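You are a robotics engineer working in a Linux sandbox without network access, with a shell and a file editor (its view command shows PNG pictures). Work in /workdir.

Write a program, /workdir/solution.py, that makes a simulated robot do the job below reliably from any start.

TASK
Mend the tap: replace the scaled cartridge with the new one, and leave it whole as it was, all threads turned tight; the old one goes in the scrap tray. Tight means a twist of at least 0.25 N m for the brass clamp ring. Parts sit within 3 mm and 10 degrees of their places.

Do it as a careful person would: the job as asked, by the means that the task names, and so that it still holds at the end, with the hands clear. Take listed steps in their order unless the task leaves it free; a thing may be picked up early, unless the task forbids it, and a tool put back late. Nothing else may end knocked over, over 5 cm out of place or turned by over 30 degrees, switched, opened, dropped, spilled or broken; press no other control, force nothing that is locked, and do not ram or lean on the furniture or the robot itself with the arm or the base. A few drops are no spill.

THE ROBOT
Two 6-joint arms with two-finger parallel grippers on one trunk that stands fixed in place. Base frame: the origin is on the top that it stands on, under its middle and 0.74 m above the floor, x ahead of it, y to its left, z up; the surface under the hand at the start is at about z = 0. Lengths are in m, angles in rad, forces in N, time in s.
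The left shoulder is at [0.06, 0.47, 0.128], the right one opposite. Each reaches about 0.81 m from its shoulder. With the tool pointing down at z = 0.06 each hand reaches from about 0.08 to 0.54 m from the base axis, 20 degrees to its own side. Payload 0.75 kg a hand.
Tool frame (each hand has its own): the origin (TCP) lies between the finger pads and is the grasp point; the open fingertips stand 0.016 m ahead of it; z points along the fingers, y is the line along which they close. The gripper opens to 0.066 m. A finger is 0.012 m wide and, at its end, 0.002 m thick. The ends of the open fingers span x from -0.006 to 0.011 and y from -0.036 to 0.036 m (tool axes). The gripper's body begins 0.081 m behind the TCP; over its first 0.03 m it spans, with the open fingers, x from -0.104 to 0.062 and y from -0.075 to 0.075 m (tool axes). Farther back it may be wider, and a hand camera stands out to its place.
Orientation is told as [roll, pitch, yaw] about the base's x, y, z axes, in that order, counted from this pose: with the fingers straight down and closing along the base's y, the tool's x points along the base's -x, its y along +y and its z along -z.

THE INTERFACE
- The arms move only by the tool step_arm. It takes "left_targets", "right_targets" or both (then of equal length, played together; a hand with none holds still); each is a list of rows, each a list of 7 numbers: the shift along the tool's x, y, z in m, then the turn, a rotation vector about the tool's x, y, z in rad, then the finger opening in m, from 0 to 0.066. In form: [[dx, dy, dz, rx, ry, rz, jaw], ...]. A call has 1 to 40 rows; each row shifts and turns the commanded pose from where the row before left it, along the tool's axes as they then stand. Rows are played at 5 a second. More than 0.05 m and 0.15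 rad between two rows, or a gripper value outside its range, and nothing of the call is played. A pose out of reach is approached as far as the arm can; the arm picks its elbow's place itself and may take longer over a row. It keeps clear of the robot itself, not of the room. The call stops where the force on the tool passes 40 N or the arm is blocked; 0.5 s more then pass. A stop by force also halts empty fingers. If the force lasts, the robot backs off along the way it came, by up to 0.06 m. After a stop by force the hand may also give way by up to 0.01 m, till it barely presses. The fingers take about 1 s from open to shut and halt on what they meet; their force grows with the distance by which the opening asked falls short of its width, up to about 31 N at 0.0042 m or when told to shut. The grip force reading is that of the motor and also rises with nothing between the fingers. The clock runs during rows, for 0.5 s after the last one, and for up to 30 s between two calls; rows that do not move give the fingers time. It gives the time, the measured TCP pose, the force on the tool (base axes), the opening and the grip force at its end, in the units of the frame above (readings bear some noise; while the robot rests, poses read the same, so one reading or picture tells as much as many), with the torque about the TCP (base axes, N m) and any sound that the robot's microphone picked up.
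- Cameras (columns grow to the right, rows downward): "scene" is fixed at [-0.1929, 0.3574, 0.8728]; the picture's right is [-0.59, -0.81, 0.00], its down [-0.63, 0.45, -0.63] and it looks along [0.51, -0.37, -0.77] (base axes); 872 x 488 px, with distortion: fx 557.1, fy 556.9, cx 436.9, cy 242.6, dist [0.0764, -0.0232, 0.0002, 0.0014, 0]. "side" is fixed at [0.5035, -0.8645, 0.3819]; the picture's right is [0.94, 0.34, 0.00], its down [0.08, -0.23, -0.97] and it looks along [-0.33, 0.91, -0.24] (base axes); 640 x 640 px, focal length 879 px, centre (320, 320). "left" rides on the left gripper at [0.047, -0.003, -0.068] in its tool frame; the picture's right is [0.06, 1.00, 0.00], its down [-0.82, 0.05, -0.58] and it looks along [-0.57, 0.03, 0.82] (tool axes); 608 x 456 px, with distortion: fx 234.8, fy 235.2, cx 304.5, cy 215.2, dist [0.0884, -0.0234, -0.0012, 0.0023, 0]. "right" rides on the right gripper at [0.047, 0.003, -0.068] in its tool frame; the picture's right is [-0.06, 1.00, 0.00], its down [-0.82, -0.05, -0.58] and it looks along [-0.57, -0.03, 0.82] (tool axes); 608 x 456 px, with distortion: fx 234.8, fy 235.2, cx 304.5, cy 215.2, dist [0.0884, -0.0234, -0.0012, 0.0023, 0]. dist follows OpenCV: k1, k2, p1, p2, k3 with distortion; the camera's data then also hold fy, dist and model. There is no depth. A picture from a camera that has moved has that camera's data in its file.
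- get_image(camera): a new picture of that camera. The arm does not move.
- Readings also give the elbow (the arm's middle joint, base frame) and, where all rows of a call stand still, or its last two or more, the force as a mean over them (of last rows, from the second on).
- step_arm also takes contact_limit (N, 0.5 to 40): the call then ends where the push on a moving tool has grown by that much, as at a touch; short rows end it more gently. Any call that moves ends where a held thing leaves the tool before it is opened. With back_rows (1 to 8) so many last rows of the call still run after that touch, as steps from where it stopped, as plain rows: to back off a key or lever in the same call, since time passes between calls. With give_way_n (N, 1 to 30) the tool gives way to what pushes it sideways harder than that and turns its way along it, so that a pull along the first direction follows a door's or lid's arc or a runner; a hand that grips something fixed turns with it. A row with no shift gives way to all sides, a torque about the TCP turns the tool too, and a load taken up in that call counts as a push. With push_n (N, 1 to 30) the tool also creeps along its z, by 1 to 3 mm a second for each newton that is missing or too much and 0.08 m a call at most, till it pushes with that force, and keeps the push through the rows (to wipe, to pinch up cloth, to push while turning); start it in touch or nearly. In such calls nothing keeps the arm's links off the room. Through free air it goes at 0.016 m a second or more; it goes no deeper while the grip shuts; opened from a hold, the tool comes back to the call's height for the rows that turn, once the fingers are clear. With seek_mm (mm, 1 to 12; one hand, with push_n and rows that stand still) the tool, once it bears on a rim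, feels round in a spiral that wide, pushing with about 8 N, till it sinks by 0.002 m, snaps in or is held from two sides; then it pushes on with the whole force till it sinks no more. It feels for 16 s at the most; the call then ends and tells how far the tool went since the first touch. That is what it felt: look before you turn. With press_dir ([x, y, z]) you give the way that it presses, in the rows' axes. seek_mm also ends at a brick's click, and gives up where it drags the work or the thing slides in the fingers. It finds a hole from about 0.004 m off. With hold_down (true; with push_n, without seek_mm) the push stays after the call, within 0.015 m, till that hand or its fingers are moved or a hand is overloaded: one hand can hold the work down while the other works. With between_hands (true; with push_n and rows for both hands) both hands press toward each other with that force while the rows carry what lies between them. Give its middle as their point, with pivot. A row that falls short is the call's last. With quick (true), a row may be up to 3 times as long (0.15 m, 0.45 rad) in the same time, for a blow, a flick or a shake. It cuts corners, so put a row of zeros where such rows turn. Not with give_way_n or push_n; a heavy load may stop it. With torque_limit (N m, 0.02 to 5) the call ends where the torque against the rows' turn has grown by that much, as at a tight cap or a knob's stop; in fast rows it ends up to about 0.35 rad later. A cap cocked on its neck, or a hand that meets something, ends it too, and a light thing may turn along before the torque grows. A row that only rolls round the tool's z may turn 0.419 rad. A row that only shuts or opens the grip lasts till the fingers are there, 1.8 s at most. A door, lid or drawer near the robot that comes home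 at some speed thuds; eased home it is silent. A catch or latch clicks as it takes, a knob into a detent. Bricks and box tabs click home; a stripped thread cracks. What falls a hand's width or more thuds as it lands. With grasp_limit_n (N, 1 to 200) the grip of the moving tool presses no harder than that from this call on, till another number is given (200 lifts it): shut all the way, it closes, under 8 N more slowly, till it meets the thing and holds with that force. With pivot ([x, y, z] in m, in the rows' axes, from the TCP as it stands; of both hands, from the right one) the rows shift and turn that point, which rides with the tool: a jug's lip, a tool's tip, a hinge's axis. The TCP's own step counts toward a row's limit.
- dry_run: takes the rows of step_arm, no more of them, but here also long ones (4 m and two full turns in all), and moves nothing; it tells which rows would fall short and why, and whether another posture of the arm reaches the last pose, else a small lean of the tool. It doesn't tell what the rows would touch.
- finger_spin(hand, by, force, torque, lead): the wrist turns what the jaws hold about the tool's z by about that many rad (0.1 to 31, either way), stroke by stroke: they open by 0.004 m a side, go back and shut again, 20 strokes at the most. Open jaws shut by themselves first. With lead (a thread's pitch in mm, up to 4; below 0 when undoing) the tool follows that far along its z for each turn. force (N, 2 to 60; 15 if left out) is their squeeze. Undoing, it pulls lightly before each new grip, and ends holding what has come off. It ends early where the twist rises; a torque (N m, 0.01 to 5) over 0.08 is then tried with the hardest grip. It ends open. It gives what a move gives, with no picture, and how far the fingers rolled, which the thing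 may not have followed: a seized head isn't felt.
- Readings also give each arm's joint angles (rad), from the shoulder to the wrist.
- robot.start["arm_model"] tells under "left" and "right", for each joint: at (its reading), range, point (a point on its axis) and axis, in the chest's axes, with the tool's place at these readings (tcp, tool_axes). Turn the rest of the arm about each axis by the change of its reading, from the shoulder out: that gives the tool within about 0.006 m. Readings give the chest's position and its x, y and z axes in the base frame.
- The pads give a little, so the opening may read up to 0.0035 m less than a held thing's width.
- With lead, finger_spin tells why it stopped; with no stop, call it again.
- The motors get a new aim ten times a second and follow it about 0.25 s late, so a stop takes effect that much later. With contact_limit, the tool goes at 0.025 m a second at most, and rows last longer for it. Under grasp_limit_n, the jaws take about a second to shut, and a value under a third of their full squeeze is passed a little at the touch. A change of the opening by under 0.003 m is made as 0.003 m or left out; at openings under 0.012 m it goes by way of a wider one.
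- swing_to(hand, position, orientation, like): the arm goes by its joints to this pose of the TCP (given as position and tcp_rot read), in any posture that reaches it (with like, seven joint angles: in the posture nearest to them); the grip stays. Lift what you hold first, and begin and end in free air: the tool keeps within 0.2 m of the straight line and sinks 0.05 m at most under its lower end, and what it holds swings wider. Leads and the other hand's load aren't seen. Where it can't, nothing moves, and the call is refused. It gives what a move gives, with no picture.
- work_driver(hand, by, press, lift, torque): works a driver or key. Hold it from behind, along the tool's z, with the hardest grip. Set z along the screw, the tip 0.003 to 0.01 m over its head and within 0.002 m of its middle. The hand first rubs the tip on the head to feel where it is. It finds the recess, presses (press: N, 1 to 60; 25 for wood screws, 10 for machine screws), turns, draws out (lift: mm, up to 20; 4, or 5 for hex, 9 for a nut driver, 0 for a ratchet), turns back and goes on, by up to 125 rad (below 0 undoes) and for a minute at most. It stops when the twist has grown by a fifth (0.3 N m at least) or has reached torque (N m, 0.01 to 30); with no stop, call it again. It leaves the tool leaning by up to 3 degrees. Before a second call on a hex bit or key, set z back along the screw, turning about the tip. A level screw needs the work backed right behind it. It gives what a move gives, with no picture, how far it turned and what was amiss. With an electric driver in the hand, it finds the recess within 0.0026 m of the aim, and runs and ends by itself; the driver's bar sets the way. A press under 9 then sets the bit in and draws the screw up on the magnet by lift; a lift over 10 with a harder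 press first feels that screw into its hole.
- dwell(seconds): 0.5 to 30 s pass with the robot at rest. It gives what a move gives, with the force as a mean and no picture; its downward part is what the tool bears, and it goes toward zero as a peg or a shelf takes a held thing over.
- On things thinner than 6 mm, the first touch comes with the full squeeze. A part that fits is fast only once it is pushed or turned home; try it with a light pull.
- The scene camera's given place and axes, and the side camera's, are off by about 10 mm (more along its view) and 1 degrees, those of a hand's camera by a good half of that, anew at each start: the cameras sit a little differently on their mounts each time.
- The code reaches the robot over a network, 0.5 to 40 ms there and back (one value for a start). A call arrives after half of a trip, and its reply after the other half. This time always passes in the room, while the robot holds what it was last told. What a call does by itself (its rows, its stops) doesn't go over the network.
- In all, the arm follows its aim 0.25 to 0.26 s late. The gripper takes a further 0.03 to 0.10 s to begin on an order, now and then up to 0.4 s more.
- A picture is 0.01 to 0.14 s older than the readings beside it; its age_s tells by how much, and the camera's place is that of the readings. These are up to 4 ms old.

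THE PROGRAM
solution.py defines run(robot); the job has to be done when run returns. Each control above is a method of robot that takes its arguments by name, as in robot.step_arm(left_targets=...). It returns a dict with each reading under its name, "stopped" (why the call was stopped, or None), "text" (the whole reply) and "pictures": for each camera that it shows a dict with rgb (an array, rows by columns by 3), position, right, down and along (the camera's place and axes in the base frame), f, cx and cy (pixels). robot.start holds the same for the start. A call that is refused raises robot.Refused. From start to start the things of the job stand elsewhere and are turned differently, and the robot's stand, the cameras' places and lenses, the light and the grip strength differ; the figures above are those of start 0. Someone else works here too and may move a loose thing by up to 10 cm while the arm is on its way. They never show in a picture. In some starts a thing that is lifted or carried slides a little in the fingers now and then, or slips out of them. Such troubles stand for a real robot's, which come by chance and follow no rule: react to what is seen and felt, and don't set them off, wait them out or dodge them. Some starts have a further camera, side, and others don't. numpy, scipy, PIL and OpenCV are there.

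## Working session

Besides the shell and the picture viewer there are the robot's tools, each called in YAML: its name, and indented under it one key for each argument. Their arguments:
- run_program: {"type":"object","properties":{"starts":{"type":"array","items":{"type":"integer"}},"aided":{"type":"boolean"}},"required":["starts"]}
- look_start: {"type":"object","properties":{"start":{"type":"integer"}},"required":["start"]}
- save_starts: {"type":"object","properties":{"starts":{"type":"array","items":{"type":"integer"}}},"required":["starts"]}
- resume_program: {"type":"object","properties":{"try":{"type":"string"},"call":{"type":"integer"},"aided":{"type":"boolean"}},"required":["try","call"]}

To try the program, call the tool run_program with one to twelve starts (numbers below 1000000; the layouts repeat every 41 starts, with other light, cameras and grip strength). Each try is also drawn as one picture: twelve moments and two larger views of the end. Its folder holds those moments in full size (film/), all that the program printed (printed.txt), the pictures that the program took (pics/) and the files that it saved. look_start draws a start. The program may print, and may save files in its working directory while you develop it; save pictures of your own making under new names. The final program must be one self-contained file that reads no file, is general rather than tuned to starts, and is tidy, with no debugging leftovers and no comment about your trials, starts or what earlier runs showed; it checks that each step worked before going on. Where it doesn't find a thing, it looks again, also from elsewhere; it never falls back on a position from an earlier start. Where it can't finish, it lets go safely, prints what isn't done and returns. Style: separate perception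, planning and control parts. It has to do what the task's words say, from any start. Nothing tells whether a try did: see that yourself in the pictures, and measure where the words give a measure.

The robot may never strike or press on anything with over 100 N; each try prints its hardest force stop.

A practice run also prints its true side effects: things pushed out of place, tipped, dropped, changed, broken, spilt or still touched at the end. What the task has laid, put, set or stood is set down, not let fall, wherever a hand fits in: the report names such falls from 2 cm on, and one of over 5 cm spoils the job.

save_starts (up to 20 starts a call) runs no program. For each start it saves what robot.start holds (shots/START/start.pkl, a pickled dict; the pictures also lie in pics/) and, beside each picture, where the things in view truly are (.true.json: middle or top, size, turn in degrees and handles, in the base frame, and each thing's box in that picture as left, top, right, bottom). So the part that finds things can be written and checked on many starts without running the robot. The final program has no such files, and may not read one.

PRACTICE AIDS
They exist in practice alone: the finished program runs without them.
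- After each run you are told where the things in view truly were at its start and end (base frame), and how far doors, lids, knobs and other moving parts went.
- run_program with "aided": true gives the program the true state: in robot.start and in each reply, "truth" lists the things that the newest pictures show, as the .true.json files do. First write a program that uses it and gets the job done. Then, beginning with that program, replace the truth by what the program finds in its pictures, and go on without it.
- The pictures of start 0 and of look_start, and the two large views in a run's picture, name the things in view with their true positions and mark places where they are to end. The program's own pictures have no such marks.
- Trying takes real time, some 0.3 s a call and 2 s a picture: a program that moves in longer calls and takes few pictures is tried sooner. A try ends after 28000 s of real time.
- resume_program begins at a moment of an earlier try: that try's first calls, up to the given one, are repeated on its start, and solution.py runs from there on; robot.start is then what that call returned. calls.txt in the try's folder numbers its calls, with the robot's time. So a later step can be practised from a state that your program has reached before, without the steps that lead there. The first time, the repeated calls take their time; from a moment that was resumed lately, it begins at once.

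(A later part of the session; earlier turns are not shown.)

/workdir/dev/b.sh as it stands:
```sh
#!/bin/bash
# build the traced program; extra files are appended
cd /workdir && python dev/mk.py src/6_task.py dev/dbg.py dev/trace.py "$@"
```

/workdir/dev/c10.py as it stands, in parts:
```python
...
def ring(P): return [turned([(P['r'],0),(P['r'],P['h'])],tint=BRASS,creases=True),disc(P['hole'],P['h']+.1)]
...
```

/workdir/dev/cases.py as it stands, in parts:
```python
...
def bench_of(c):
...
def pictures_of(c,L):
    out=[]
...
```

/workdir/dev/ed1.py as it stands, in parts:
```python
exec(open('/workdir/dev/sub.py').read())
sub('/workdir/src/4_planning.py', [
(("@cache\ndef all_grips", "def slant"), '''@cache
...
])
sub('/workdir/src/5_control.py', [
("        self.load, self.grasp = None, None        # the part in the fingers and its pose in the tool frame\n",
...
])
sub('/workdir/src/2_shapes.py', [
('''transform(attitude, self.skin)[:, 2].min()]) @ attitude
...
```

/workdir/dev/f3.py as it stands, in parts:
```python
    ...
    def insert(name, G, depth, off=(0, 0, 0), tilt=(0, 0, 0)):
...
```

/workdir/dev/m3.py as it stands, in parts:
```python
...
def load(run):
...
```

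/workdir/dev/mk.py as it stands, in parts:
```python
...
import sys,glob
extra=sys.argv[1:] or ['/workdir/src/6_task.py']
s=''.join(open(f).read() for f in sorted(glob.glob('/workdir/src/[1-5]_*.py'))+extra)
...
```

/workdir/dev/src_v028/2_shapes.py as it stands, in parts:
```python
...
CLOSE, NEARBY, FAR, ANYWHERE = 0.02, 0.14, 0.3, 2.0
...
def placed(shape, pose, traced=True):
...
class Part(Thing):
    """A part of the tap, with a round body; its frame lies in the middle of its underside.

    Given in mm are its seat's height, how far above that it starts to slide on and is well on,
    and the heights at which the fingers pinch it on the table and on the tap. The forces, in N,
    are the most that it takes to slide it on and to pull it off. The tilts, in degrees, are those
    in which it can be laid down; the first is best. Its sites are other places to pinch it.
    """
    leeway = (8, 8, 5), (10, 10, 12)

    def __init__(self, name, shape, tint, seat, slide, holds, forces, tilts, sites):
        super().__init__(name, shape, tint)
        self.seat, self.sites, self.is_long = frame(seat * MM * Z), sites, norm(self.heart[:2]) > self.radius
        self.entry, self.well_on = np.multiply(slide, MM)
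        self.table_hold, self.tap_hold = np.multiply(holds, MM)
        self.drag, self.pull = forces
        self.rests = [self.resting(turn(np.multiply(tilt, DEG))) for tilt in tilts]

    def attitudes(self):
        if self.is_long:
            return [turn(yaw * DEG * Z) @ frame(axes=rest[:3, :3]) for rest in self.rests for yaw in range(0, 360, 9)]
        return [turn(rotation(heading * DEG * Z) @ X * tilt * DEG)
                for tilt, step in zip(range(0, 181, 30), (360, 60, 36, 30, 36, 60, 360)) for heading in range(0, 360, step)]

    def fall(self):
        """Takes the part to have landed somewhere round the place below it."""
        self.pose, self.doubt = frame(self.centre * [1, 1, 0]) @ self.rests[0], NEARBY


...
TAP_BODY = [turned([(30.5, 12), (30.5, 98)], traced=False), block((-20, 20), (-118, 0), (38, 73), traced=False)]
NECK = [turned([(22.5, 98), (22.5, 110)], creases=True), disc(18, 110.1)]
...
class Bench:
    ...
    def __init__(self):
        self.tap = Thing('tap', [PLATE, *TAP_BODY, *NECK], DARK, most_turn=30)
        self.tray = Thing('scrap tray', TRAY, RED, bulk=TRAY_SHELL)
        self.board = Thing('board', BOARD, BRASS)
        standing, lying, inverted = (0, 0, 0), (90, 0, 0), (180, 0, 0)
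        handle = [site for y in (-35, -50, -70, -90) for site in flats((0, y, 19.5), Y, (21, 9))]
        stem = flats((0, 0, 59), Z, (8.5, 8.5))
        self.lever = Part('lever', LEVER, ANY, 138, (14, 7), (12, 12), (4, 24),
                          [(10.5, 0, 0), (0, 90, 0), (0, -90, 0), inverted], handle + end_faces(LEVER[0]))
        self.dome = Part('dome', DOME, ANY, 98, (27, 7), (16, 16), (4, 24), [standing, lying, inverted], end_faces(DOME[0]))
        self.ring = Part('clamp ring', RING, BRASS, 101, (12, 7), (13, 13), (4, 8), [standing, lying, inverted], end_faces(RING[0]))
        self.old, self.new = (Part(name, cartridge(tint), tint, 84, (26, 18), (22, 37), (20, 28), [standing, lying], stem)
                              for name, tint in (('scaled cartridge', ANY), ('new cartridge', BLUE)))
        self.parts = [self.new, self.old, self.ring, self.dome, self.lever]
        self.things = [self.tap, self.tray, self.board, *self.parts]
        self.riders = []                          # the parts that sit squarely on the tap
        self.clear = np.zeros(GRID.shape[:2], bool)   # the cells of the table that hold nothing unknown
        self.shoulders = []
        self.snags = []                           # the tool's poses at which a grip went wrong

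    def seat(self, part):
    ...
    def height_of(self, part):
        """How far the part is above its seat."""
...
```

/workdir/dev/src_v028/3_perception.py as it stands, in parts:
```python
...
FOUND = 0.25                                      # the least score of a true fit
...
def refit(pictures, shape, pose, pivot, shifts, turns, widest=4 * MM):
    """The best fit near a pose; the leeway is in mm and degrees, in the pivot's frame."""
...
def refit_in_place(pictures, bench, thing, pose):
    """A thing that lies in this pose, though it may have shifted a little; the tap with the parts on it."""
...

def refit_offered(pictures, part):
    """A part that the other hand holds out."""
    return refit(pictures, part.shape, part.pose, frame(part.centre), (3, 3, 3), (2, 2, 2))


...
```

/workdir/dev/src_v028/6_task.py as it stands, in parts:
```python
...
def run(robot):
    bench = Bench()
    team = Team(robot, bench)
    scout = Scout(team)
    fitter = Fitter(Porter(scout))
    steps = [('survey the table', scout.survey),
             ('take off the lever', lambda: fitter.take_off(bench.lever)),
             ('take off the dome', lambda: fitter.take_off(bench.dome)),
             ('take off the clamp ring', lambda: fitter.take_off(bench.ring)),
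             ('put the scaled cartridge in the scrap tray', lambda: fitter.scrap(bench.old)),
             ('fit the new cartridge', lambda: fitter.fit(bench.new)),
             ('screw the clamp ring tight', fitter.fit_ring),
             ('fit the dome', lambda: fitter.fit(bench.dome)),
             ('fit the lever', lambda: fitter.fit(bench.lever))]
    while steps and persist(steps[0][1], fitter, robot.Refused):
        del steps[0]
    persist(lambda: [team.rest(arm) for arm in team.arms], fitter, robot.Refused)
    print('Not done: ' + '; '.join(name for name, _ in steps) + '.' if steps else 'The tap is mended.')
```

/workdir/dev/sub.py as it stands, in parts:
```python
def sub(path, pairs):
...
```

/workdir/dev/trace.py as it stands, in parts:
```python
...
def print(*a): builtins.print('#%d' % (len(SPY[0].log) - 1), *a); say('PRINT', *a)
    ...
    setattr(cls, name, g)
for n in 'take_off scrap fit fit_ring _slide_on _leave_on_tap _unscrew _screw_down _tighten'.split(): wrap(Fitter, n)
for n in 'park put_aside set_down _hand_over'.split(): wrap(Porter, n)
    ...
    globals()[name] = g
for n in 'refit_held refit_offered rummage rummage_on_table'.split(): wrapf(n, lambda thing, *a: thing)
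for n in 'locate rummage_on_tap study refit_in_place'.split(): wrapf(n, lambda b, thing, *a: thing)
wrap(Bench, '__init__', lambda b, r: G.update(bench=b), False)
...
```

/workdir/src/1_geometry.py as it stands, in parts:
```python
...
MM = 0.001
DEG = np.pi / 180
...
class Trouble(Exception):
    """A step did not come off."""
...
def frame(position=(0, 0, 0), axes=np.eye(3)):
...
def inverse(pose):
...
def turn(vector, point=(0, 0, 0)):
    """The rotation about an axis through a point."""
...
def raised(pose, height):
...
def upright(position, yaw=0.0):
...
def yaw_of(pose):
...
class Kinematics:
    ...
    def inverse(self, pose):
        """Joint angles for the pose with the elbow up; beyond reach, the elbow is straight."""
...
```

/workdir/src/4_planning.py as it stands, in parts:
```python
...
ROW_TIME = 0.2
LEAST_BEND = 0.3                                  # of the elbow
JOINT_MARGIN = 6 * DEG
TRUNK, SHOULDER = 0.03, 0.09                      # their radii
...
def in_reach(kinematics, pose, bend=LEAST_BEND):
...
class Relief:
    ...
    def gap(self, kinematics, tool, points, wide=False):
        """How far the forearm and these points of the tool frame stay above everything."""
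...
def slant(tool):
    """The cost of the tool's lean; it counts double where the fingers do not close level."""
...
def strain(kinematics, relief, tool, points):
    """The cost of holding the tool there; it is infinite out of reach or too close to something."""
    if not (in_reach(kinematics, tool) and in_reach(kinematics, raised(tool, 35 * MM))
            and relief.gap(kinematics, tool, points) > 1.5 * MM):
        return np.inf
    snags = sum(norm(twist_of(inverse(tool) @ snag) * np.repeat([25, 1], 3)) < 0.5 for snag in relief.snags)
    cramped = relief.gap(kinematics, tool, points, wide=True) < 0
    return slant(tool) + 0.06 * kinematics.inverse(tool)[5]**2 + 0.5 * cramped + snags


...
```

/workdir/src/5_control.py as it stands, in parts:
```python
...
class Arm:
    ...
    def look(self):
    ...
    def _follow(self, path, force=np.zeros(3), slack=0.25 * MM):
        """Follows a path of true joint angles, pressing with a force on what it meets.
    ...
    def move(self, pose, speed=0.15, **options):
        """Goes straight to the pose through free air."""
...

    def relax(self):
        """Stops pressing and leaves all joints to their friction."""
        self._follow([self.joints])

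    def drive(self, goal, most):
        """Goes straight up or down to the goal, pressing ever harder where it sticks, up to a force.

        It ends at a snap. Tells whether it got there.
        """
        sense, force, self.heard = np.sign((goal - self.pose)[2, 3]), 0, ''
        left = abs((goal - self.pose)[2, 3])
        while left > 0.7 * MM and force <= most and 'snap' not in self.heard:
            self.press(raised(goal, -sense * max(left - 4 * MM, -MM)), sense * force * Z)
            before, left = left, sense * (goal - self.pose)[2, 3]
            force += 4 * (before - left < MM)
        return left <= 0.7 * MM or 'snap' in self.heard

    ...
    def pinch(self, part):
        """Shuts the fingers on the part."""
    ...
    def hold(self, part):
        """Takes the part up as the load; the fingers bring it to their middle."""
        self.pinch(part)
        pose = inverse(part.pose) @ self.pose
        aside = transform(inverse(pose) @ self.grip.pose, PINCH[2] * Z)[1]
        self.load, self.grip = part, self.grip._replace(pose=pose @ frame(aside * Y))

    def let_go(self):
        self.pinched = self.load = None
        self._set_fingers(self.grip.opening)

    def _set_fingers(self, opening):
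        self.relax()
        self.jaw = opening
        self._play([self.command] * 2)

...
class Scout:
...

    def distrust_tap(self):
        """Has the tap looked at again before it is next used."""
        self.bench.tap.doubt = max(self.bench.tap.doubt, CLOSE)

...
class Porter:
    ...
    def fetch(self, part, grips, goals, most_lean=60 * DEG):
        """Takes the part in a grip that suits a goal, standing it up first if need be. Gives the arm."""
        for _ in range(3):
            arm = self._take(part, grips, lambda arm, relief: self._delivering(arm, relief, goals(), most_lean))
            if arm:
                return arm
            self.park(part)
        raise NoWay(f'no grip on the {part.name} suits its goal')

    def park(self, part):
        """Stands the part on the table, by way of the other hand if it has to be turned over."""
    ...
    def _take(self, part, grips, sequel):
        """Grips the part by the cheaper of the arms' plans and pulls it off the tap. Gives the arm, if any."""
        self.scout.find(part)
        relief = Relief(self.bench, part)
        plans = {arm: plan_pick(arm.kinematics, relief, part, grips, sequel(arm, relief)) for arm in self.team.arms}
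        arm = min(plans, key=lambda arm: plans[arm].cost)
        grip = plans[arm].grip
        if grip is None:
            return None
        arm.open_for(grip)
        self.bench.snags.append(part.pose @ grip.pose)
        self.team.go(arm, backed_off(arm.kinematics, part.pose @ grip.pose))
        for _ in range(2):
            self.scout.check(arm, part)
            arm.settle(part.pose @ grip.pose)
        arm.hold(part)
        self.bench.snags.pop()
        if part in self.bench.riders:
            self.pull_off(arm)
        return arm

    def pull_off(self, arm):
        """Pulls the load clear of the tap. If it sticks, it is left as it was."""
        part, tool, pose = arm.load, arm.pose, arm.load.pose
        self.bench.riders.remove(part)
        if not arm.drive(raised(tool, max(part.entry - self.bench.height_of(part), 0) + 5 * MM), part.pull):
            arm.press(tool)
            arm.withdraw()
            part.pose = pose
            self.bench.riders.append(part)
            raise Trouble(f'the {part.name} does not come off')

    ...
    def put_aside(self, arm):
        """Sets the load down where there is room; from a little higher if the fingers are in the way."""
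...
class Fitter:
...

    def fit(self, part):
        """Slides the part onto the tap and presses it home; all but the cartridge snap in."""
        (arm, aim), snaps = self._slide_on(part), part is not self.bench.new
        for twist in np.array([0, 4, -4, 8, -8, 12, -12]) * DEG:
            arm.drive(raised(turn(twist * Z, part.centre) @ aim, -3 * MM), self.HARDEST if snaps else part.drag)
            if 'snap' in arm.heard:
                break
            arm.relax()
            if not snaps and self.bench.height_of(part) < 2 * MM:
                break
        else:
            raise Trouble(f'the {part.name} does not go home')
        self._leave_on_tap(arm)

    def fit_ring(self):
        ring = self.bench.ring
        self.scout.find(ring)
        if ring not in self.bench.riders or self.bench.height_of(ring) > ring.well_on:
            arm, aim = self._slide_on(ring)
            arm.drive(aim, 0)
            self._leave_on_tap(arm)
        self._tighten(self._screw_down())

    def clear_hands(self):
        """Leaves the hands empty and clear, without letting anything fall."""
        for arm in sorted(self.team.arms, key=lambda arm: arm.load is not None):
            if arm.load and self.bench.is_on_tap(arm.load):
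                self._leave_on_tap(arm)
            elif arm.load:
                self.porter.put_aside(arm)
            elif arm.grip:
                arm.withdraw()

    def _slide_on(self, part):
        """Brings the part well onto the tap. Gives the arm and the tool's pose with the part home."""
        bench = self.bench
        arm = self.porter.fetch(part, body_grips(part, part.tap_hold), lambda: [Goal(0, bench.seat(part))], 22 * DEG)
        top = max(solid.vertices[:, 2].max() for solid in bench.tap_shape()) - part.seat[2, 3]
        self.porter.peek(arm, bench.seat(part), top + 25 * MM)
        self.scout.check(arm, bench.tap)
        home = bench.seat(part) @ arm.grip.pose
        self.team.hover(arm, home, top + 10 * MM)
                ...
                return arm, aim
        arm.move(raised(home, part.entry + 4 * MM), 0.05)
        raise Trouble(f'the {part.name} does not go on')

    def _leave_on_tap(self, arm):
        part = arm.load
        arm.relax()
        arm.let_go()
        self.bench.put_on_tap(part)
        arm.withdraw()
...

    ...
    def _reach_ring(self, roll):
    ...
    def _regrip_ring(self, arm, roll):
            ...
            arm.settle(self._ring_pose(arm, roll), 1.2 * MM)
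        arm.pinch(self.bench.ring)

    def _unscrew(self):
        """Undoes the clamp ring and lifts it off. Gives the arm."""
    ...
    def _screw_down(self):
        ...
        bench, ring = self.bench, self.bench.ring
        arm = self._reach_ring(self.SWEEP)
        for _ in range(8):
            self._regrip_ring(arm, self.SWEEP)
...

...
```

```bash
cd /workdir && cat dev/cases.py dev/n3.py; python dev/n3.py "new cartridge" '029_*' | cut -c1-330; grep -h -A1 "_leave_on_tap" runs/029_start111/dev.txt runs/029_start105/dev.txt | cut -c1-150
```

```text
def unpack(bits,shape): return np.unpackbits(bits)[:shape[0]*shape[1]].reshape(shape)
_B=[]
def bench_of(c):
    if not _B: _B.append(Bench())
    B=_B[0]; by={t.name:t for t in B.things}
    for n,p in c['poses'].items(): by[n].pose=p; by[n].doubt=0 if p is not None else ANYWHERE
    B.riders=[by[n] for n in c['riders']]; B.clear=unpack(c['clear'],GRID.shape[:2])>0; B.by=by
    return B
def pictures_of(c,L):
    out=[]
    for o in c['pictures']:
        p=Picture(L[o['call']][2]['pictures'][o['side']],o['pose'],o['colour']); p.free=unpack(o['free'],p.free.shape); out.append(p)
    return out
"""per fit: heights and forces while sliding on"""
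import sys,re,glob
for f in sorted(g for p in sys.argv[2:] for g in glob.glob(f'/workdir/runs/{p}/dev.txt')):
    cur=None
    for l in open(f):
        if '_slide_on' in l: 
            if cur: print(*cur)
            cur=[f.split('/')[-2][4:],l.split()[0]] if sys.argv[1] in l else None
        elif cur is not None:
            if 'refit_held' in l: cur=cur[:2]+['held%s'%re.search(r' (-?\d\.\d\d) moved',l)[1]]
            m=re.search(r'press F=(\S+) in tap \[\[\s*(\S+)\s+(\S+)\s+(\S+?)\s*\]',l)
            if m and len(cur)<60: cur.append('%d:%.0f'%(-float(m[1]),float(m[4])))
            if 'snap' in l: cur.append('SNAP')
            if 'STOP' in l: cur.append('STOP')
            if '_leave_on_tap' in l or 'PRINT' in l: print(*cur, 'TROUBLE'*('PRINT' in l)); cur=None
start100 #225 held0.42 0:24 0:19 0:15 0:12 0:11 4:7 4:2 4:0 4:0 8:0 12:0 16:0 20:0 
start101 #229 held0.42 0:27 0:25 0:25 4:19 4:17 0:14 0:11 0:9 0:8 4:5 4:2 4:-0 4:0 8:-0 12:-0 16:-0 20:-0 
start102 #241 held0.57 0:18 0:5 0:-1 0:-1 4:-1 8:-1 12:-1 16:-1 STOP 20:-1 
start103 #263 held0.41 0:25 0:25 4:23 4:22 8:19 8:18 0:14 0:12 0:9 0:7 0:6 0:4 0:1 0:0 4:1 8:1 12:1 16:1 20:1 0:10 4:11 8:8 8:7 8:8 12:8 16:7 20:7 0:8 4:8 8:8 12:7 12:7 16:7 20:7 0:9 4:11 8:7 8:7 12:7 16:7 20:7 0:13 4:13 8:12 8:10 12:7 12:7 16:7 20:7 0:7 4:7 8:7 12:7 16:7 20:7 0:12 4:11 TROUBLE
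start103 #377 held0.39 0:26 0:26 4:26 8:26 12:26 16:25 16:23 16:22 20:21 20:21 0:25 0:23 0:23 4:23 8:22 12:22 16:22 20:22 0:26 0:23 0:22 4:22 8:22 12:22 16:22 20:22 0:23 0:23 4:22 8:22 12:22 16:22 20:21 0:28 0:24 0:23 0:22 4:22 8:21 12:21 16:21 20:21 0:27 0:22 0:21 0:20 4:20 8:20 12:20 16:20 20:18 0:20 4:20 8:20 12:20 16:19 20:1
start103 #549 held0.37 0:36 4:36 8:29 8:24 8:20 8:16 0:15 4:13 4:13 8:10 8:9 12:7 12:3 12:1 12:1 16:1 20:-0 0:4 4:4 8:2 8:2 12:2 16:2 20:2 0:7 4:7 8:6 12:6 16:4 16:3 16:2 20:1 0:8 4:8 8:7 12:6 12:6 16:6 20:1 20:1 
start104 #234 held0.44 0:26 0:26 4:27 8:27 12:27 16:27 20:27 0:28 0:26 0:23 0:22 4:17 0:16 0:14 0:11 0:10 0:8 0:8 4:7 8:7 12:6 16:6 20:7 0:7 4:7 8:7 12:6 16:6 20:6 0:4 0:2 0:1 0:1 4:1 8:1 12:1 16:0 20:0 
start105 #229 held0.38 0:27 0:25 0:24 0:21 0:18 0:16 0:13 0:11 0:11 4:10 4:7 4:7 8:6 12:6 16:6 20:6 0:6 4:6 8:6 12:6 16:6 20:5 0:5 4:5 8:5 12:5 16:5 20:5 0:5 4:5 8:5 12:5 16:5 20:5 0:5 4:5 8:5 12:5 16:5 20:5 0:5 4:5 8:5 12:5 16:5 20:5 0:6 4:5 8:4 12:5 16:5 20:4 TROUBLE
start105 #374 held0.25 0:27 0:26 4:25 8:24 12:24 16:24 20:23 0:23 0:23 4:23 8:23 12:23 16:22 STOP 20:22 0:23 0:23 4:23 8:23 12:23 16:23 20:23 0:23 0:22 4:22 8:22 12:22 16:22 20:22 0:25 0:23 0:23 4:23 8:23 12:23 16:22 20:22 0:28 0:27 4:22 4:22 8:22 12:22 16:22 20:22 0:27 0:24 0:22 0:22 4:22 8:22 12:22 16:22 20:22 0:30 0:26 0:24 T
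start105 #631 held0.25 0:25 0:22 0:19 0:19 4:19 8:18 0:14 0:10 0:7 0:7 4:7 8:7 12:7 16:7 20:7 0:8 4:7 8:7 12:7 16:7 20:7 0:9 4:8 8:7 8:7 12:7 16:7 20:7 0:10 4:10 8:8 8:7 8:7 12:7 16:7 20:7 0:10 4:9 8:7 8:7 12:7 16:7 20:7 0:10 4:9 4:7 4:7 8:7 12:7 16:7 20:7 0:7 4:7 8:7 12:7 16:7 20:7 TROUBLE
start105 #737 held0.23 0:29 0:25 0:22 0:19 0:18 0:15 0:13 0:13 4:11 4:8 4:6 4:6 8:6 12:6 16:6 20:6 0:7 4:6 4:6 8:6 12:6 16:6 20:6 0:6 4:6 8:6 12:6 16:6 20:6 0:7 4:6 8:6 12:6 16:6 20:6 0:6 4:6 8:6 12:6 16:6 STOP 20:5 0:6 4:6 8:6 12:6 16:6 20:6 0:6 4:6 8:6 12:6 STOP 16:6 20:6 TROUBLE
start105 #854 held0.26 0:25 0:24 0:24 4:24 8:24 12:24 STOP 16:24 20:24 0:27 0:25 0:25 4:25 8:25 12:24 16:24 20:24 0:25 0:24 4:24 8:24 12:24 16:24 20:24 0:27 0:24 0:24 4:24 8:24 12:24 16:24 20:24 0:26 0:24 0:24 4:23 8:23 12:23 16:23 20:23 0:23 0:23 4:23 8:23 12:23 16:23 20:23 0:28 0:24 0:23 0:23 4:23 8:23 12:23 STOP 16:23 STOP ST
start105 #1112 TROUBLE
start105 #1141 held0.38 0:26 0:25 0:24 4:19 4:16 0:14 0:12 0:9 0:6 0:1 0:0 0:0 4:0 8:0 12:0 16:0 20:0 
start106 #230 held0.39 0:26 0:20 0:18 0:15 0:11 0:9 0:5 0:2 0:0 0:0 4:0 8:0 12:0 16:0 20:0 
start107 #244 held0.59 0:23 0:21 0:18 0:17 0:16 4:12 4:8 4:4 4:1 4:-1 4:-1 8:-2 12:-2 16:-2 STOP 20:-3 
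start108 #301 held0.58 0:26 0:23 0:20 0:19 0:16 0:14 0:12 0:9 0:6 0:3 0:1 0:0 4:0 8:-0 12:-0 16:-0 20:-0 
start109 #238 held0.56 0:26 0:21 0:16 0:12 0:7 0:5 0:3 0:-0 0:-0 4:-0 8:-0 12:-0 16:-0 20:-0 
start110 #236 held0.37 0:26 0:21 0:17 0:13 0:11 0:8 0:6 0:6 4:1 4:0 8:-0 12:-0 16:-0 20:-0 
start111 #230 held0.29 0:26 0:23 0:21 0:19 0:19 0:17 0:14 0:12 0:8 0:8 4:7 8:6 8:6 12:6 16:5 20:4 0:4 4:4 8:4 12:4 16:4 20:4 0:4 4:4 8:4 12:4 16:4 20:4 0:4 4:4 8:4 12:4 16:4 20:4 0:4 4:4 8:4 12:4 16:4 20:4 0:4 4:4 8:4 12:4 16:4 20:4 0:4 4:4 8:4 12:3 16:3 20:3 TROUBLE
start111 #378 TROUBLE
start111 #403 held0.28 0:25 0:23 0:21 0:20 0:19 4:18 0:17 0:14 0:13 4:11 4:8 4:6 4:6 8:6 12:6 16:6 20:6 0:6 4:6 8:6 12:6 16:6 20:5 0:6 4:5 8:5 12:5 16:5 20:5 0:5 4:5 8:5 12:5 16:5 20:5 0:6 4:5 8:5 12:5 16:5 20:5 0:5 4:5 8:5 12:5 16:5 20:5 0:5 4:5 8:5 12:5 16:5 20:5 TROUBLE
start111 #510 held0.28 0:27 0:24 0:22 0:22 4:19 4:19 8:14 0:10 0:9 0:7 0:7 4:7 8:6 12:6 16:6 20:6 0:6 4:6 8:6 12:6 16:6 20:6 0:6 4:6 8:6 12:6 16:6 20:5 0:5 4:5 8:5 12:5 16:5 20:5 0:6 4:5 8:5 12:5 16:5 20:5 0:5 4:5 8:5 12:5 16:5 20:5 0:5 4:5 8:5 12:5 16:5 20:5 TROUBLE
start111 #617 held0.29 0:26 0:22 0:19 0:15 0:14 4:10 4:9 8:7 8:7 12:7 16:7 20:6 0:7 4:7 8:6 12:6 16:6 20:6 0:6 4:6 8:6 12:6 16:6 20:6 0:6 4:6 8:6 12:6 16:6 20:6 0:6 4:6 8:6 12:6 16:6 20:6 0:6 4:6 8:6 12:6 16:6 20:5 0:6 4:6 8:5 12:5 16:5 20:5 TROUBLE
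start111 #720 held0.25 0:26 0:22 0:20 0:19 4:17 0:17 4:12 4:8 4:5 4:5 8:5 12:5 16:5 20:5 0:5 4:5 8:5 12:5 16:5 20:5 0:5 4:5 8:5 12:5 16:5 20:5 0:5 4:5 8:5 12:5 16:5 20:5 0:5 4:5 8:5 12:5 16:5 20:5 0:5 4:5 8:5 12:5 16:5 20:5 0:5 4:5 8:5 12:5 16:5 20:5 TROUBLE
start111 #826 held0.30 0:25 0:22 0:20 0:18 0:16 0:15 4:11 4:10 4:8 4:8 8:7 8:7 12:7 16:6 20:6 0:7 4:7 8:7 12:6 16:6 20:6 0:7 4:6 4:6 8:6 12:6 16:6 20:6 0:6 4:6 8:6 12:6 16:5 20:5 0:6 4:6 8:5 8:5 12:5 16:5 20:5 0:5 4:5 8:5 12:5 16:5 20:4 0:6 4:5 8:5 12:5 16:5 20:5 TROUBLE
#373  _leave_on_tap right t=565
#378    refit_in_place tap 0.46 moved [ 0.1 -0.5  0.2] yaw 0.1 tilt 0.7 lean 0.9 yaw -55.9 | true@378 [0.191, -0.022, 0.055] d=[-1 -1  0] yaw -57.0 ti
--
#505  _leave_on_tap right t=732
#510    refit_in_place tap 0.45 moved [-0.1 -0.2  0. ] yaw 0.1 tilt 0.5 lean 0.9 yaw -55.9 | true@510 [0.191, -0.022, 0.055] d=[-2 -1  0] yaw -57.0 ti
--
#612  _leave_on_tap right t=847
#617    refit_in_place tap 0.44 moved [0.1 0.1 0.9] yaw 0.2 tilt 0.4 lean 1.0 yaw -55.9 | true@617 [0.191, -0.022, 0.055] d=[-1 -1  1] yaw -57.0 tilt 
--
#715  _leave_on_tap right t=958
#720    refit_in_place tap 0.47 moved [-0.3 -0.4 -0. ] yaw 0.1 tilt 0.5 lean 0.9 yaw -55.8 | true@720 [0.191, -0.023, 0.055] d=[-2  0  0] yaw -57.0 ti
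--
#821  _leave_on_tap right t=1071
#826    refit_in_place tap 0.46 moved [-0.6 -0.4 -0.2] yaw 0.1 tilt 0.5 lean 0.9 yaw -56.0 | true@826 [0.191, -0.023, 0.055] d=[-2  0  0] yaw -57.0 ti
--
#930  _leave_on_tap right t=1187
#935    refit_in_place tap 0.46 moved [ 0.  -0.4  0.1] yaw 0.1 tilt 0.1 lean 0.8 yaw -55.9 | true@935 [0.191, -0.023, 0.055] d=[-2 -1  0] yaw -57.0 ti
--
#369  _leave_on_tap right t=578
#374    refit_in_place tap 0.49 moved [ 0.1 -0.4  0.2] yaw 0.3 tilt 0.3 lean 0.8 yaw -51.2 | true@374 [0.194, -0.038, 0.055] d=[10  3  0] yaw -51.0 ti
--
#732  _leave_on_tap left t=981
#737    refit_in_place tap 0.44 moved [-0.  -0.9  0. ] yaw 0.4 tilt 0.4 lean 0.7 yaw -50.7 | true@737 [0.194, -0.038, 0.055] d=[10  0  0] yaw -51.0 ti
--
#849  _leave_on_tap left t=1124
#854    refit_in_place tap 0.43 moved [ 0.3 -0.8 -0. ] yaw 0.2 tilt 0.6 lean 0.8 yaw -50.8 | true@854 [0.194, -0.038, 0.055] d=[11  0  0] yaw -51.0 ti
--
#1216   _leave_on_tap left t=1594
#1221     refit_in_place tap 0.52 moved [ 0.2  0.1 -0. ] yaw 0.1 tilt 0.1 lean 0.2 yaw -50.4 | true@1221 [0.194, -0.038, 0.055] d=[10  1  0] yaw -51.0
--
#1253   _leave_on_tap right t=1647
#1258     refit_in_place tap 0.63 moved [0.3 0.6 0.3] yaw -0.1 tilt 0.3 lean 0.3 yaw -51.4 | true@1258 [0.194, -0.038, 0.055] d=[9 3 0] yaw -51.0 tilt
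--
#1340   _leave_on_tap right t=1789
#1345     refit_in_place tap 0.58 moved [-0.4 -0.1 -0. ] yaw -0.1 tilt 0.2 lean 0.1 yaw -51.6 | true@1345 [0.194, -0.038, 0.055] d=[ 9  3 -1] yaw -51.
--
#1371   _leave_on_tap right t=1826
#1376     refit_in_place tap 0.59 moved [-0.8  0.1  0.5] yaw -0.0 tilt 0.3 lean 0.1 yaw -51.8 | true@1376 [0.194, -0.038, 0.055] d=[9 3 1] yaw -51.0 t
```

```bash
cd /workdir && cat dev/devlib.py | head -20; cat > dev/q4.py <<'E'
import pickle,glob,sys
for f in sorted(glob.glob('/workdir/src/[1-5]*')): exec(open(f).read())
exec(open('/workdir/dev/cases.py').read())
np.set_printoptions(precision=2,suppress=True,linewidth=200)
for run in sorted(glob.glob('/workdir/runs/029_*')):
    C=pickle.load(open(run+'/cases.pkl','rb')); L=pickle.load(open(run+'/log.pkl','rb'))
    lines=open(run+'/dev.txt').read().split('\n')
    calls=[int(lines[i+1].split()[0][1:]) for i,l in enumerate(lines) if '_leave_on_tap' in l and 'refit_in_place' in lines[i+1]]
    for c in C:
        if c['kind']=='refit_in_place' and c['call'] in calls and c['riders']==['new cartridge']:
            B=bench_of(c); P=pictures_of(c,L); part=B.new
            B.move(B.tap,c['pose']); sc=[]
            yaw=yaw_of(inverse(B.tap.pose)@part.pose)
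            for h in (-2,0,2,4,6,8):
                part.pose=B.seat(part)@upright(h*MM*Z,yaw)
                sc.append(refit_in_place(P,B,B.tap,B.tap.pose).score)
            part.pose=B.seat(part)@upright(3.5*MM*Z,yaw)
            f=refit(P,part.shape[:2]+placed(TAP_BODY+NECK,inverse(part.seat)@frame(-3.5*MM*Z),False),part.pose,part.pose,(1,1,4),(0.3,0.3,0.1))
            t=c['truth']['new cartridge']
            print(run[-3:],c['call'],np.array(sc),'alone %.1f %.2f'%(1000*(f.pose-B.seat(part))[2,3],f.score),'true',t['centre'][2],t['at'])
    del L
E
python dev/q4.py
```

```text
import pickle, time, os
class Spy:
    """records calls; can replay an earlier log for the first n calls"""
    def __init__(s, robot, replay=None, n=0):
        s.robot = robot; s.Refused = robot.Refused; s.log = []; s.truth = {}; s.replay = []
        s.start = robot.start
        if replay:
            old = pickle.load(open(replay + '/log.pkl', 'rb')); s.start = old[0][2]; s.replay = old[1:n + 1]
        s.last = {}; s.keep('start', {}, s.start)
    def keep(s, name, args, r):
        s.log.append((name, args, r))
        if isinstance(r, dict):
            s.last.update(r)
            for t in r.get('truth') or []: s.truth[t['name']] = t
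    def __getattr__(s, name):
        def call(**args):
            if s.replay:
                n, a, r = s.replay.pop(0); assert n == name, (n, name, len(s.log))
100 331 [0.61 0.62 0.61 0.54 0.49 0.46] alone 0.1 0.67 true 0.118 331
101 294 [0.51 0.52 0.53 0.53 0.48 0.46] alone 1.2 0.57 true 0.118 294
102 294 [0.64 0.68 0.66 0.56 0.5  0.49] alone 0.1 0.80 true 0.118 294
103 377 [0.46 0.46 0.48 0.48 0.48 0.46] alone 5.0 0.53 true 0.124 377
103 697 [0.56 0.57 0.58 0.51 0.46 0.45] alone 1.1 0.57 true 0.118 697
104 316 [0.58 0.58 0.6  0.54 0.48 0.44] alone 0.2 0.59 true 0.118 316
105 374 [0.45 0.46 0.48 0.51 0.5  0.5 ] alone 5.4 0.52 true 0.124 374
105 737 [0.34 0.34 0.37 0.42 0.44 0.44] alone 5.4 0.55 true 0.124 737
105 854 [0.33 0.33 0.35 0.43 0.44 0.44] alone 5.2 0.50 true 0.124 854
105 1221 [0.52 0.52 0.49 0.45 0.4  0.42] alone -0.6 0.49 true 0.118 1221
106 286 [0.59 0.61 0.57 0.5  0.47 0.46] alone 0.1 0.63 true 0.118 286
107 304 [0.6  0.67 0.56 0.46 0.47 0.45] alone -0.2 0.85 true 0.118 304
108 355 [0.65 0.65 0.61 0.54 0.53 0.51] alone -0.1 0.77 true 0.118 355
109 300 [0.59 0.63 0.62 0.56 0.53 0.49] alone 0.3 0.76 true 0.118 300
110 287 [0.53 0.54 0.54 0.5  0.47 0.44] alone 0.7 0.55 true 0.118 287
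111 378 [0.39 0.41 0.44 0.46 0.44 0.4 ] alone 4.5 0.39 true 0.124 378
111 510 [0.41 0.4  0.41 0.44 0.45 0.42] alone 4.4 0.42 true 0.124 510
111 617 [0.4  0.38 0.4  0.43 0.43 0.41] alone 5.0 0.42 true 0.124 617
111 720 [0.41 0.42 0.43 0.46 0.45 0.43] alone 5.1 0.41 true 0.124 720
111 826 [0.4  0.4  0.43 0.47 0.44 0.42] alone 5.0 0.38 true 0.124 826
111 935 [0.4  0.43 0.45 0.46 0.45 0.42] alone 4.9 0.37 true 0.124 935
```

```bash
cd /workdir && cp -r src dev/src_v029 && cat dev/sub.py && cat > dev/ed2.py <<'E'
import sys; sys.path.insert(0,'/workdir/dev')
from sub import sub
sub('/workdir/src/2_shapes.py', [
 ("(14, 7), (12, 12), (4, 24),", "(14, 7), (12, 12), (8, 24),"),
 ("(27, 7), (16, 16), (4, 24),", "(27, 7), (16, 16), (8, 24),"),
 ("(13, 13), (4, 8),", "(13, 13), (8, 12),"),
 ("(22, 37), (20, 28),", "(22, 37), (12, 28),"),
 ("are the most that it takes to slide it on and to pull it off.", "are what it should take to slide it on and to pull it off."),
])
sub('/workdir/src/3_perception.py', [
 ('''def refit_offered(''', '''def refit_height(picture, bench, part):
    """A cartridge that stands in the tap, home or with its lug on the rim."""
    guess = bench.seat(part) @ frame(3.5 * MM * Z)
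    neck = placed(TAP_BODY + NECK, inverse(guess) @ bench.tap.pose, traced=False)
    return refit([picture], part.shape[:2] + neck, guess, guess, (1, 1, 4), (0.3, 0.3, 0.1))


def refit_offered('''),
])
sub('/workdir/src/4_planning.py', [
 ('''    if not (in_reach(kinematics, tool) and in_reach(kinematics, raised(tool, 35 * MM))
            and relief.gap(kinematics, tool, points) > 1.5 * MM):
        return np.inf
''', '''    above = raised(tool, 35 * MM)
    if not (in_reach(kinematics, tool) and in_reach(kinematics, above) and relief.gap(kinematics, tool, points) > 1.5 * MM):
        return np.inf
    stretch = max(1 - kinematics.inverse(above)[2] / EASY_BEND, 0)
'''),
 ("    return slant(tool) + 0.06 * kinematics.inverse(tool)[5]**2 + 0.5 * cramped + snags",
  "    return slant(tool) + 6 * stretch**2 + 0.06 * kinematics.inverse(tool)[5]**2 + 0.5 * cramped + snags"),
 ("LEAST_BEND = 0.3                                  # of the elbow\n",
  "LEAST_BEND, EASY_BEND = 17 * DEG, 50 * DEG        # of the elbow; a stretched arm is hard to steer\n"),
])
sub('/workdir/src/5_control.py', [
 ('''    def relax(self):
        """Stops pressing and leaves all joints to their friction."""
        self._follow([self.joints])
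''', '''    def relax(self, force=np.zeros(3)):
        """Leaves all joints to their friction, pressing with no more than the force."""
        self._follow([self.joints], force)
'''),
 ('''        sense, force, self.heard = np.sign((goal - self.pose)[2, 3]), 0, ''
''', '''        sense, force = np.sign((goal - self.pose)[2, 3]), 0
'''),
 ('''        self.load, self.grip = part, self.grip._replace(pose=pose @ frame(aside * Y))

    def let_go(self):
        self.pinched = self.load = None
        self._set_fingers(self.grip.opening)

    def _set_fingers(self, opening):
        self.relax()
        self.jaw = opening
''', '''        self.load, self.grip, self.heard = part, self.grip._replace(pose=pose @ frame(aside * Y)), ''

    def let_go(self):
        """Opens the fingers, leaning lightly on the part so as not to lift it."""
        self.pinched = self.load = None
        self.relax(-4 * Z)
        self._set_fingers(self.grip.opening)

    def _set_fingers(self, opening):
        self.jaw = opening
'''),
 ('''    def distrust_tap(self):''', '''    def gauge(self, arm, part):
        """Looks how high a cartridge stands in the tap."""
        fit = refit_height(arm.look(), self.bench, part)
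        if fit.score > FOUND:
            part.pose = raised(part.pose, max((fit.pose - self.bench.seat(part))[2, 3], 0) - self.bench.height_of(part))

    def distrust_tap(self):'''),
 ('''                return arm
            self.park(part)
''', '''                return arm
            self.park(part)
            part.doubt = CLOSE
'''),
 ('''        if part in self.bench.riders:
            self.pull_off(arm)
        return arm
''', '''        if part in self.bench.riders:
            self.pull_off(arm)
        return arm
'''),
 ('''        self.bench.riders.remove(part)
        if not arm.drive(''', '''        self.bench.riders = [rider for rider in self.bench.riders if rider is not part]
        if not arm.drive('''),
 (('''    def fit(self, part):''', '''    def fit_ring(self):'''), '''    def fit_cartridge(self):
        """Sets the new cartridge in with its lug in the slot, and sees that it is down."""
        bench, new = self.bench, self.bench.new
        arm = self._fit(new, new.drag, lambda _: bench.height_of(new) < 3 * MM)
        self.scout.gauge(arm, new)
        if bench.height_of(new) > 3 * MM:
            raise Trouble(f'the {new.name} stands too high')

    def snap_on(self, part):
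        self._fit(part, self.HARDEST, lambda arm: 'snap' in arm.heard)

'''),
 ('''            elif arm.load:
                self.porter.put_aside(arm)
''', '''            elif arm.load:
                part = arm.load
                self.porter.put_aside(arm)
                part.doubt = CLOSE
'''),
 ('''    def _slide_on(self, part):''', '''    def _fit(self, part, force, is_home):
        """Slides the part onto the tap and works it home, twisting it to and fro if need be. Gives the arm."""
        arm, aim = self._slide_on(part)
        for twist in np.array([0, 4, -4, 8, -8, 12, -12]) * DEG:
            arm.drive(raised(turn(twist * Z, part.centre) @ aim, -3 * MM), force)
            if is_home(arm):
                self._leave_on_tap(arm)
                return arm
            arm.relax()
        self._back_out(arm, 'does not go home')

    def _back_out(self, arm, complaint):
        """Takes a part that will not fit off the tap again; it is pushed a little harder the next time."""
        part = arm.load
        part.drag = min(part.drag + 4, part.pull)
        self.porter.pull_off(arm)
        raise Trouble(f'the {part.name} {complaint}')

    def _slide_on(self, part):'''),
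 ('''        arm.move(raised(home, part.entry + 4 * MM), 0.05)
        raise Trouble(f'the {part.name} does not go on')
''', '''        self._back_out(arm, 'does not go on')
'''),
 ('''        part = arm.load
        arm.relax()
        arm.let_go()
''', '''        part = arm.load
        arm.let_go()
'''),
 ('''        arm.pinch(self.bench.ring)
''', '''        arm.pinch(self.bench.ring)
        arm.relax()
'''),
 ('''        arm = self._reach_ring(self.SWEEP)
        for _ in range(8):''', '''        ring.pose = raised(ring.pose, min(self.THREAD - bench.height_of(ring), 0))
        arm = self._reach_ring(self.SWEEP)
        for _ in range(8):'''),
])
sub('/workdir/src/6_task.py', [
 ("lambda: fitter.fit(bench.new)", "fitter.fit_cartridge"),
 ("fitter.fit(bench.dome)", "fitter.snap_on(bench.dome)"),
 ("fitter.fit(bench.lever)", "fitter.snap_on(bench.lever)"),
])
E
python dev/ed2.py && sed -i "s/'take_off scrap fit fit_ring/'take_off scrap fit_cartridge snap_on _back_out fit_ring/; s/'refit_held refit_offered rummage rummage_on_table'/'refit_held refit_offered rummage rummage_on_table'/; s/'locate rummage_on_tap study refit_in_place'/'locate rummage_on_tap study refit_in_place refit_height'/" dev/trace.py && grep -n "def fit_cartridge" -A70 src/5*; cat dev/flip.py dev/inj.py
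```

```text
def sub(path, pairs):
    s=open(path).read()
    for a,b in pairs:
        if isinstance(a,tuple):
            i=s.index(a[0]); j=s.index(a[1],i) if a[1] else len(s); s=s[:i]+b+s[j:]
        else:
            assert s.count(a)==1,(s.count(a),a); s=s.replace(a,b)
    open(path,'w').write(s)
587:    def fit_cartridge(self):
588-        """Sets the new cartridge in with its lug in the slot, and sees that it is down."""
589-        bench, new = self.bench, self.bench.new
590-        arm = self._fit(new, new.drag, lambda _: bench.height_of(new) < 3 * MM)
591-        self.scout.gauge(arm, new)
592-        if bench.height_of(new) > 3 * MM:
593-            raise Trouble(f'the {new.name} stands too high')
594-
595-    def snap_on(self, part):
596-        self._fit(part, self.HARDEST, lambda arm: 'snap' in arm.heard)
597-
598-    def fit_ring(self):
599-        ring = self.bench.ring
600-        self.scout.find(ring)
601-        if ring not in self.bench.riders or self.bench.height_of(ring) > ring.well_on:
602-            arm, aim = self._slide_on(ring)
603-            arm.drive(aim, 0)
604-            self._leave_on_tap(arm)
605-        self._tighten(self._screw_down())
606-
607-    def clear_hands(self):
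608-        """Leaves the hands empty and clear, without letting anything fall."""
609-        for arm in sorted(self.team.arms, key=lambda arm: arm.load is not None):
610-            if arm.load and self.bench.is_on_tap(arm.load):
611-                self._leave_on_tap(arm)
612-            elif arm.load:
613-                part = arm.load
614-                self.porter.put_aside(arm)
615-                part.doubt = CLOSE
616-            elif arm.grip:
617-                arm.withdraw()
618-
619-    def _fit(self, part, force, is_home):
620-        """Slides the part onto the tap and works it home, twisting it to and fro if need be. Gives the arm."""
621-        arm, aim = self._slide_on(part)
622-        for twist in np.array([0, 4, -4, 8, -8, 12, -12]) * DEG:
623-            arm.drive(raised(turn(twist * Z, part.centre) @ aim, -3 * MM), force)
624-            if is_home(arm):
625-                self._leave_on_tap(arm)
626-                return arm
627-            arm.relax()
628-        self._back_out(arm, 'does not go home')
629-
630-    def _back_out(self, arm, complaint):
631-        """Takes a part that will not fit off the tap again; it is pushed a little harder the next time."""
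632-        part = arm.load
633-        part.drag = min(part.drag + 4, part.pull)
634-        self.porter.pull_off(arm)
635-        raise Trouble(f'the {part.name} {complaint}')
636-
637-    def _slide_on(self, part):
638-        """Brings the part well onto the tap. Gives the arm and the tool's pose with the part home."""
639-        bench = self.bench
640-        arm = self.porter.fetch(part, body_grips(part, part.tap_hold), lambda: [Goal(0, bench.seat(part))], 22 * DEG)
641-        top = max(solid.vertices[:, 2].max() for solid in bench.tap_shape()) - part.seat[2, 3]
642-        self.porter.peek(arm, bench.seat(part), top + 25 * MM)
643-        self.scout.check(arm, bench.tap)
644-        home = bench.seat(part) @ arm.grip.pose
645-        self.team.hover(arm, home, top + 10 * MM)
646-        for hop in hops():
647-            aim = frame(hop) @ home
648-            arm.settle(raised(aim, part.entry + 4 * MM))
649-            if arm.drive(raised(aim, part.well_on), part.drag):
650-                return arm, aim
651-        self._back_out(arm, 'does not go on')
652-
653-    def _leave_on_tap(self, arm):
654-        part = arm.load
655-        arm.let_go()
656-        self.bench.put_on_tap(part)
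657-        arm.withdraw()

# ---- practice: lay parts down the wrong way up and stand them up again ----
def _run(robot):
    bench = Bench(); team = Team(robot, bench); scout = Scout(team); porter = Porter(scout); fitter = Fitter(porter)
    def do(name, step, n=3):
        say('=====', name)
        for i in range(n):
            try: fitter.clear_hands(); step(); return True
            except (Trouble, robot.Refused) as t:
                print('Trouble in', name, t); scout.distrust_tap()
                if 'not to be found' in str(t): raise RuntimeError(str(t))
        return False
    def flip(part, k):
        rests = part.rests
        def lay():
            part.rests = [rests[k]] + [r for r in rests if r is not rests[k]]
            standing_grips.cache_clear()
            try: porter.park(part)
            finally: part.rests = rests; standing_grips.cache_clear()
        if not do('lay %s %d' % (part.name, k), lay, 1): return
        part.doubt = CLOSE
        do('stand %s %d' % (part.name, k), lambda: porter.park(part))
        do('verify', lambda: (setattr(part, 'doubt', CLOSE), scout.find(part)))
        print('RESULT', part.name, k, 'lean %.0f' % np.degrees(lean_of(part.pose)))
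    do('survey', scout.survey)
    do('lever off', lambda: fitter.take_off(bench.lever))
    flip(bench.lever, 1 + int(robot.start['pictures']['left']['rgb'].sum()) % 2); flip(bench.lever, 3)
    do('dome off', lambda: fitter.take_off(bench.dome))
    flip(bench.dome, 2)
    do('ring off', lambda: fitter.take_off(bench.ring))
    flip(bench.ring, 2)
    flip(bench.new, 1)
    do('rest', lambda: [team.rest(a) for a in team.arms])

# ---- practice drops: open the fingers on the way ----
INJ = dict(at=None, gone=0, count={}, p=0.5, rng=None, most=1)
_hold, _play0 = Arm.hold, Arm._play
def hold(s, part):
    _hold(s, part)
    if INJ['rng'] is None: INJ['rng'] = np.random.default_rng(int(SPY[0].start['pictures']['left']['rgb'].astype(np.int64).sum()))
    r = INJ['rng']; key = (part.name, G.get('step'))
    INJ['gone'] = 0; INJ['at'] = 0.015 + 0.4 * r.random()**1.5 if r.random() < INJ['p'] and INJ['count'].get(key, 0) < INJ['most'] else None; INJ['key'] = key
def play(s, poses, **o):
    if s.load and INJ['at'] is not None and not o and not any(a.load for a in G['team'].arms if a is not s):
        prev = s.command
        for k, p in enumerate(poses[:36]):
            INJ['gone'] += norm((p - prev)[:3, 3]); prev = p
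            if INJ['gone'] > INJ['at'] and k + 2 < len(poses):
                INJ['at'] = None; INJ['count'][INJ['key']] = INJ['count'].get(INJ['key'], 0) + 1
                rows = s._rows(s.command, poses[:k + 3])[:40]
                for row in rows[-3:]: row[6] = min(0.066, s.opening + 0.008)
                say('PRACTICE DROP', s.load.name)
                s._read(s.robot.step_arm(**{s.side + '_targets': rows}))
                s._command_anew(); part, s.load, s.pinched = s.load, None, None; part.fall(); s.jaw = 0
                raise Trouble(f'the {part.name} slipped out of the fingers')
    return _play0(s, poses, **o)
Arm.hold, Arm._play = hold, play
_persist = persist
def persist(step, *a):
    G['step'] = G.get('step', 0) + 1
    return _persist(step, *a)

ATTEMPTS = 5
_find = Scout.find
def find(s, thing):
    try: _find(s, thing)
    except Trouble as t:
        if 'not to be found' in str(t): raise RuntimeError(str(t))
        raise
Scout.find = find
```

```bash
cd /workdir && dev/b.sh && python -c "import ast;ast.parse(open('solution.py').read())" && python -m pyflakes solution.py 2>/dev/null | head; wc -l solution.py
```

```text
2307 lines
2306 solution.py
```

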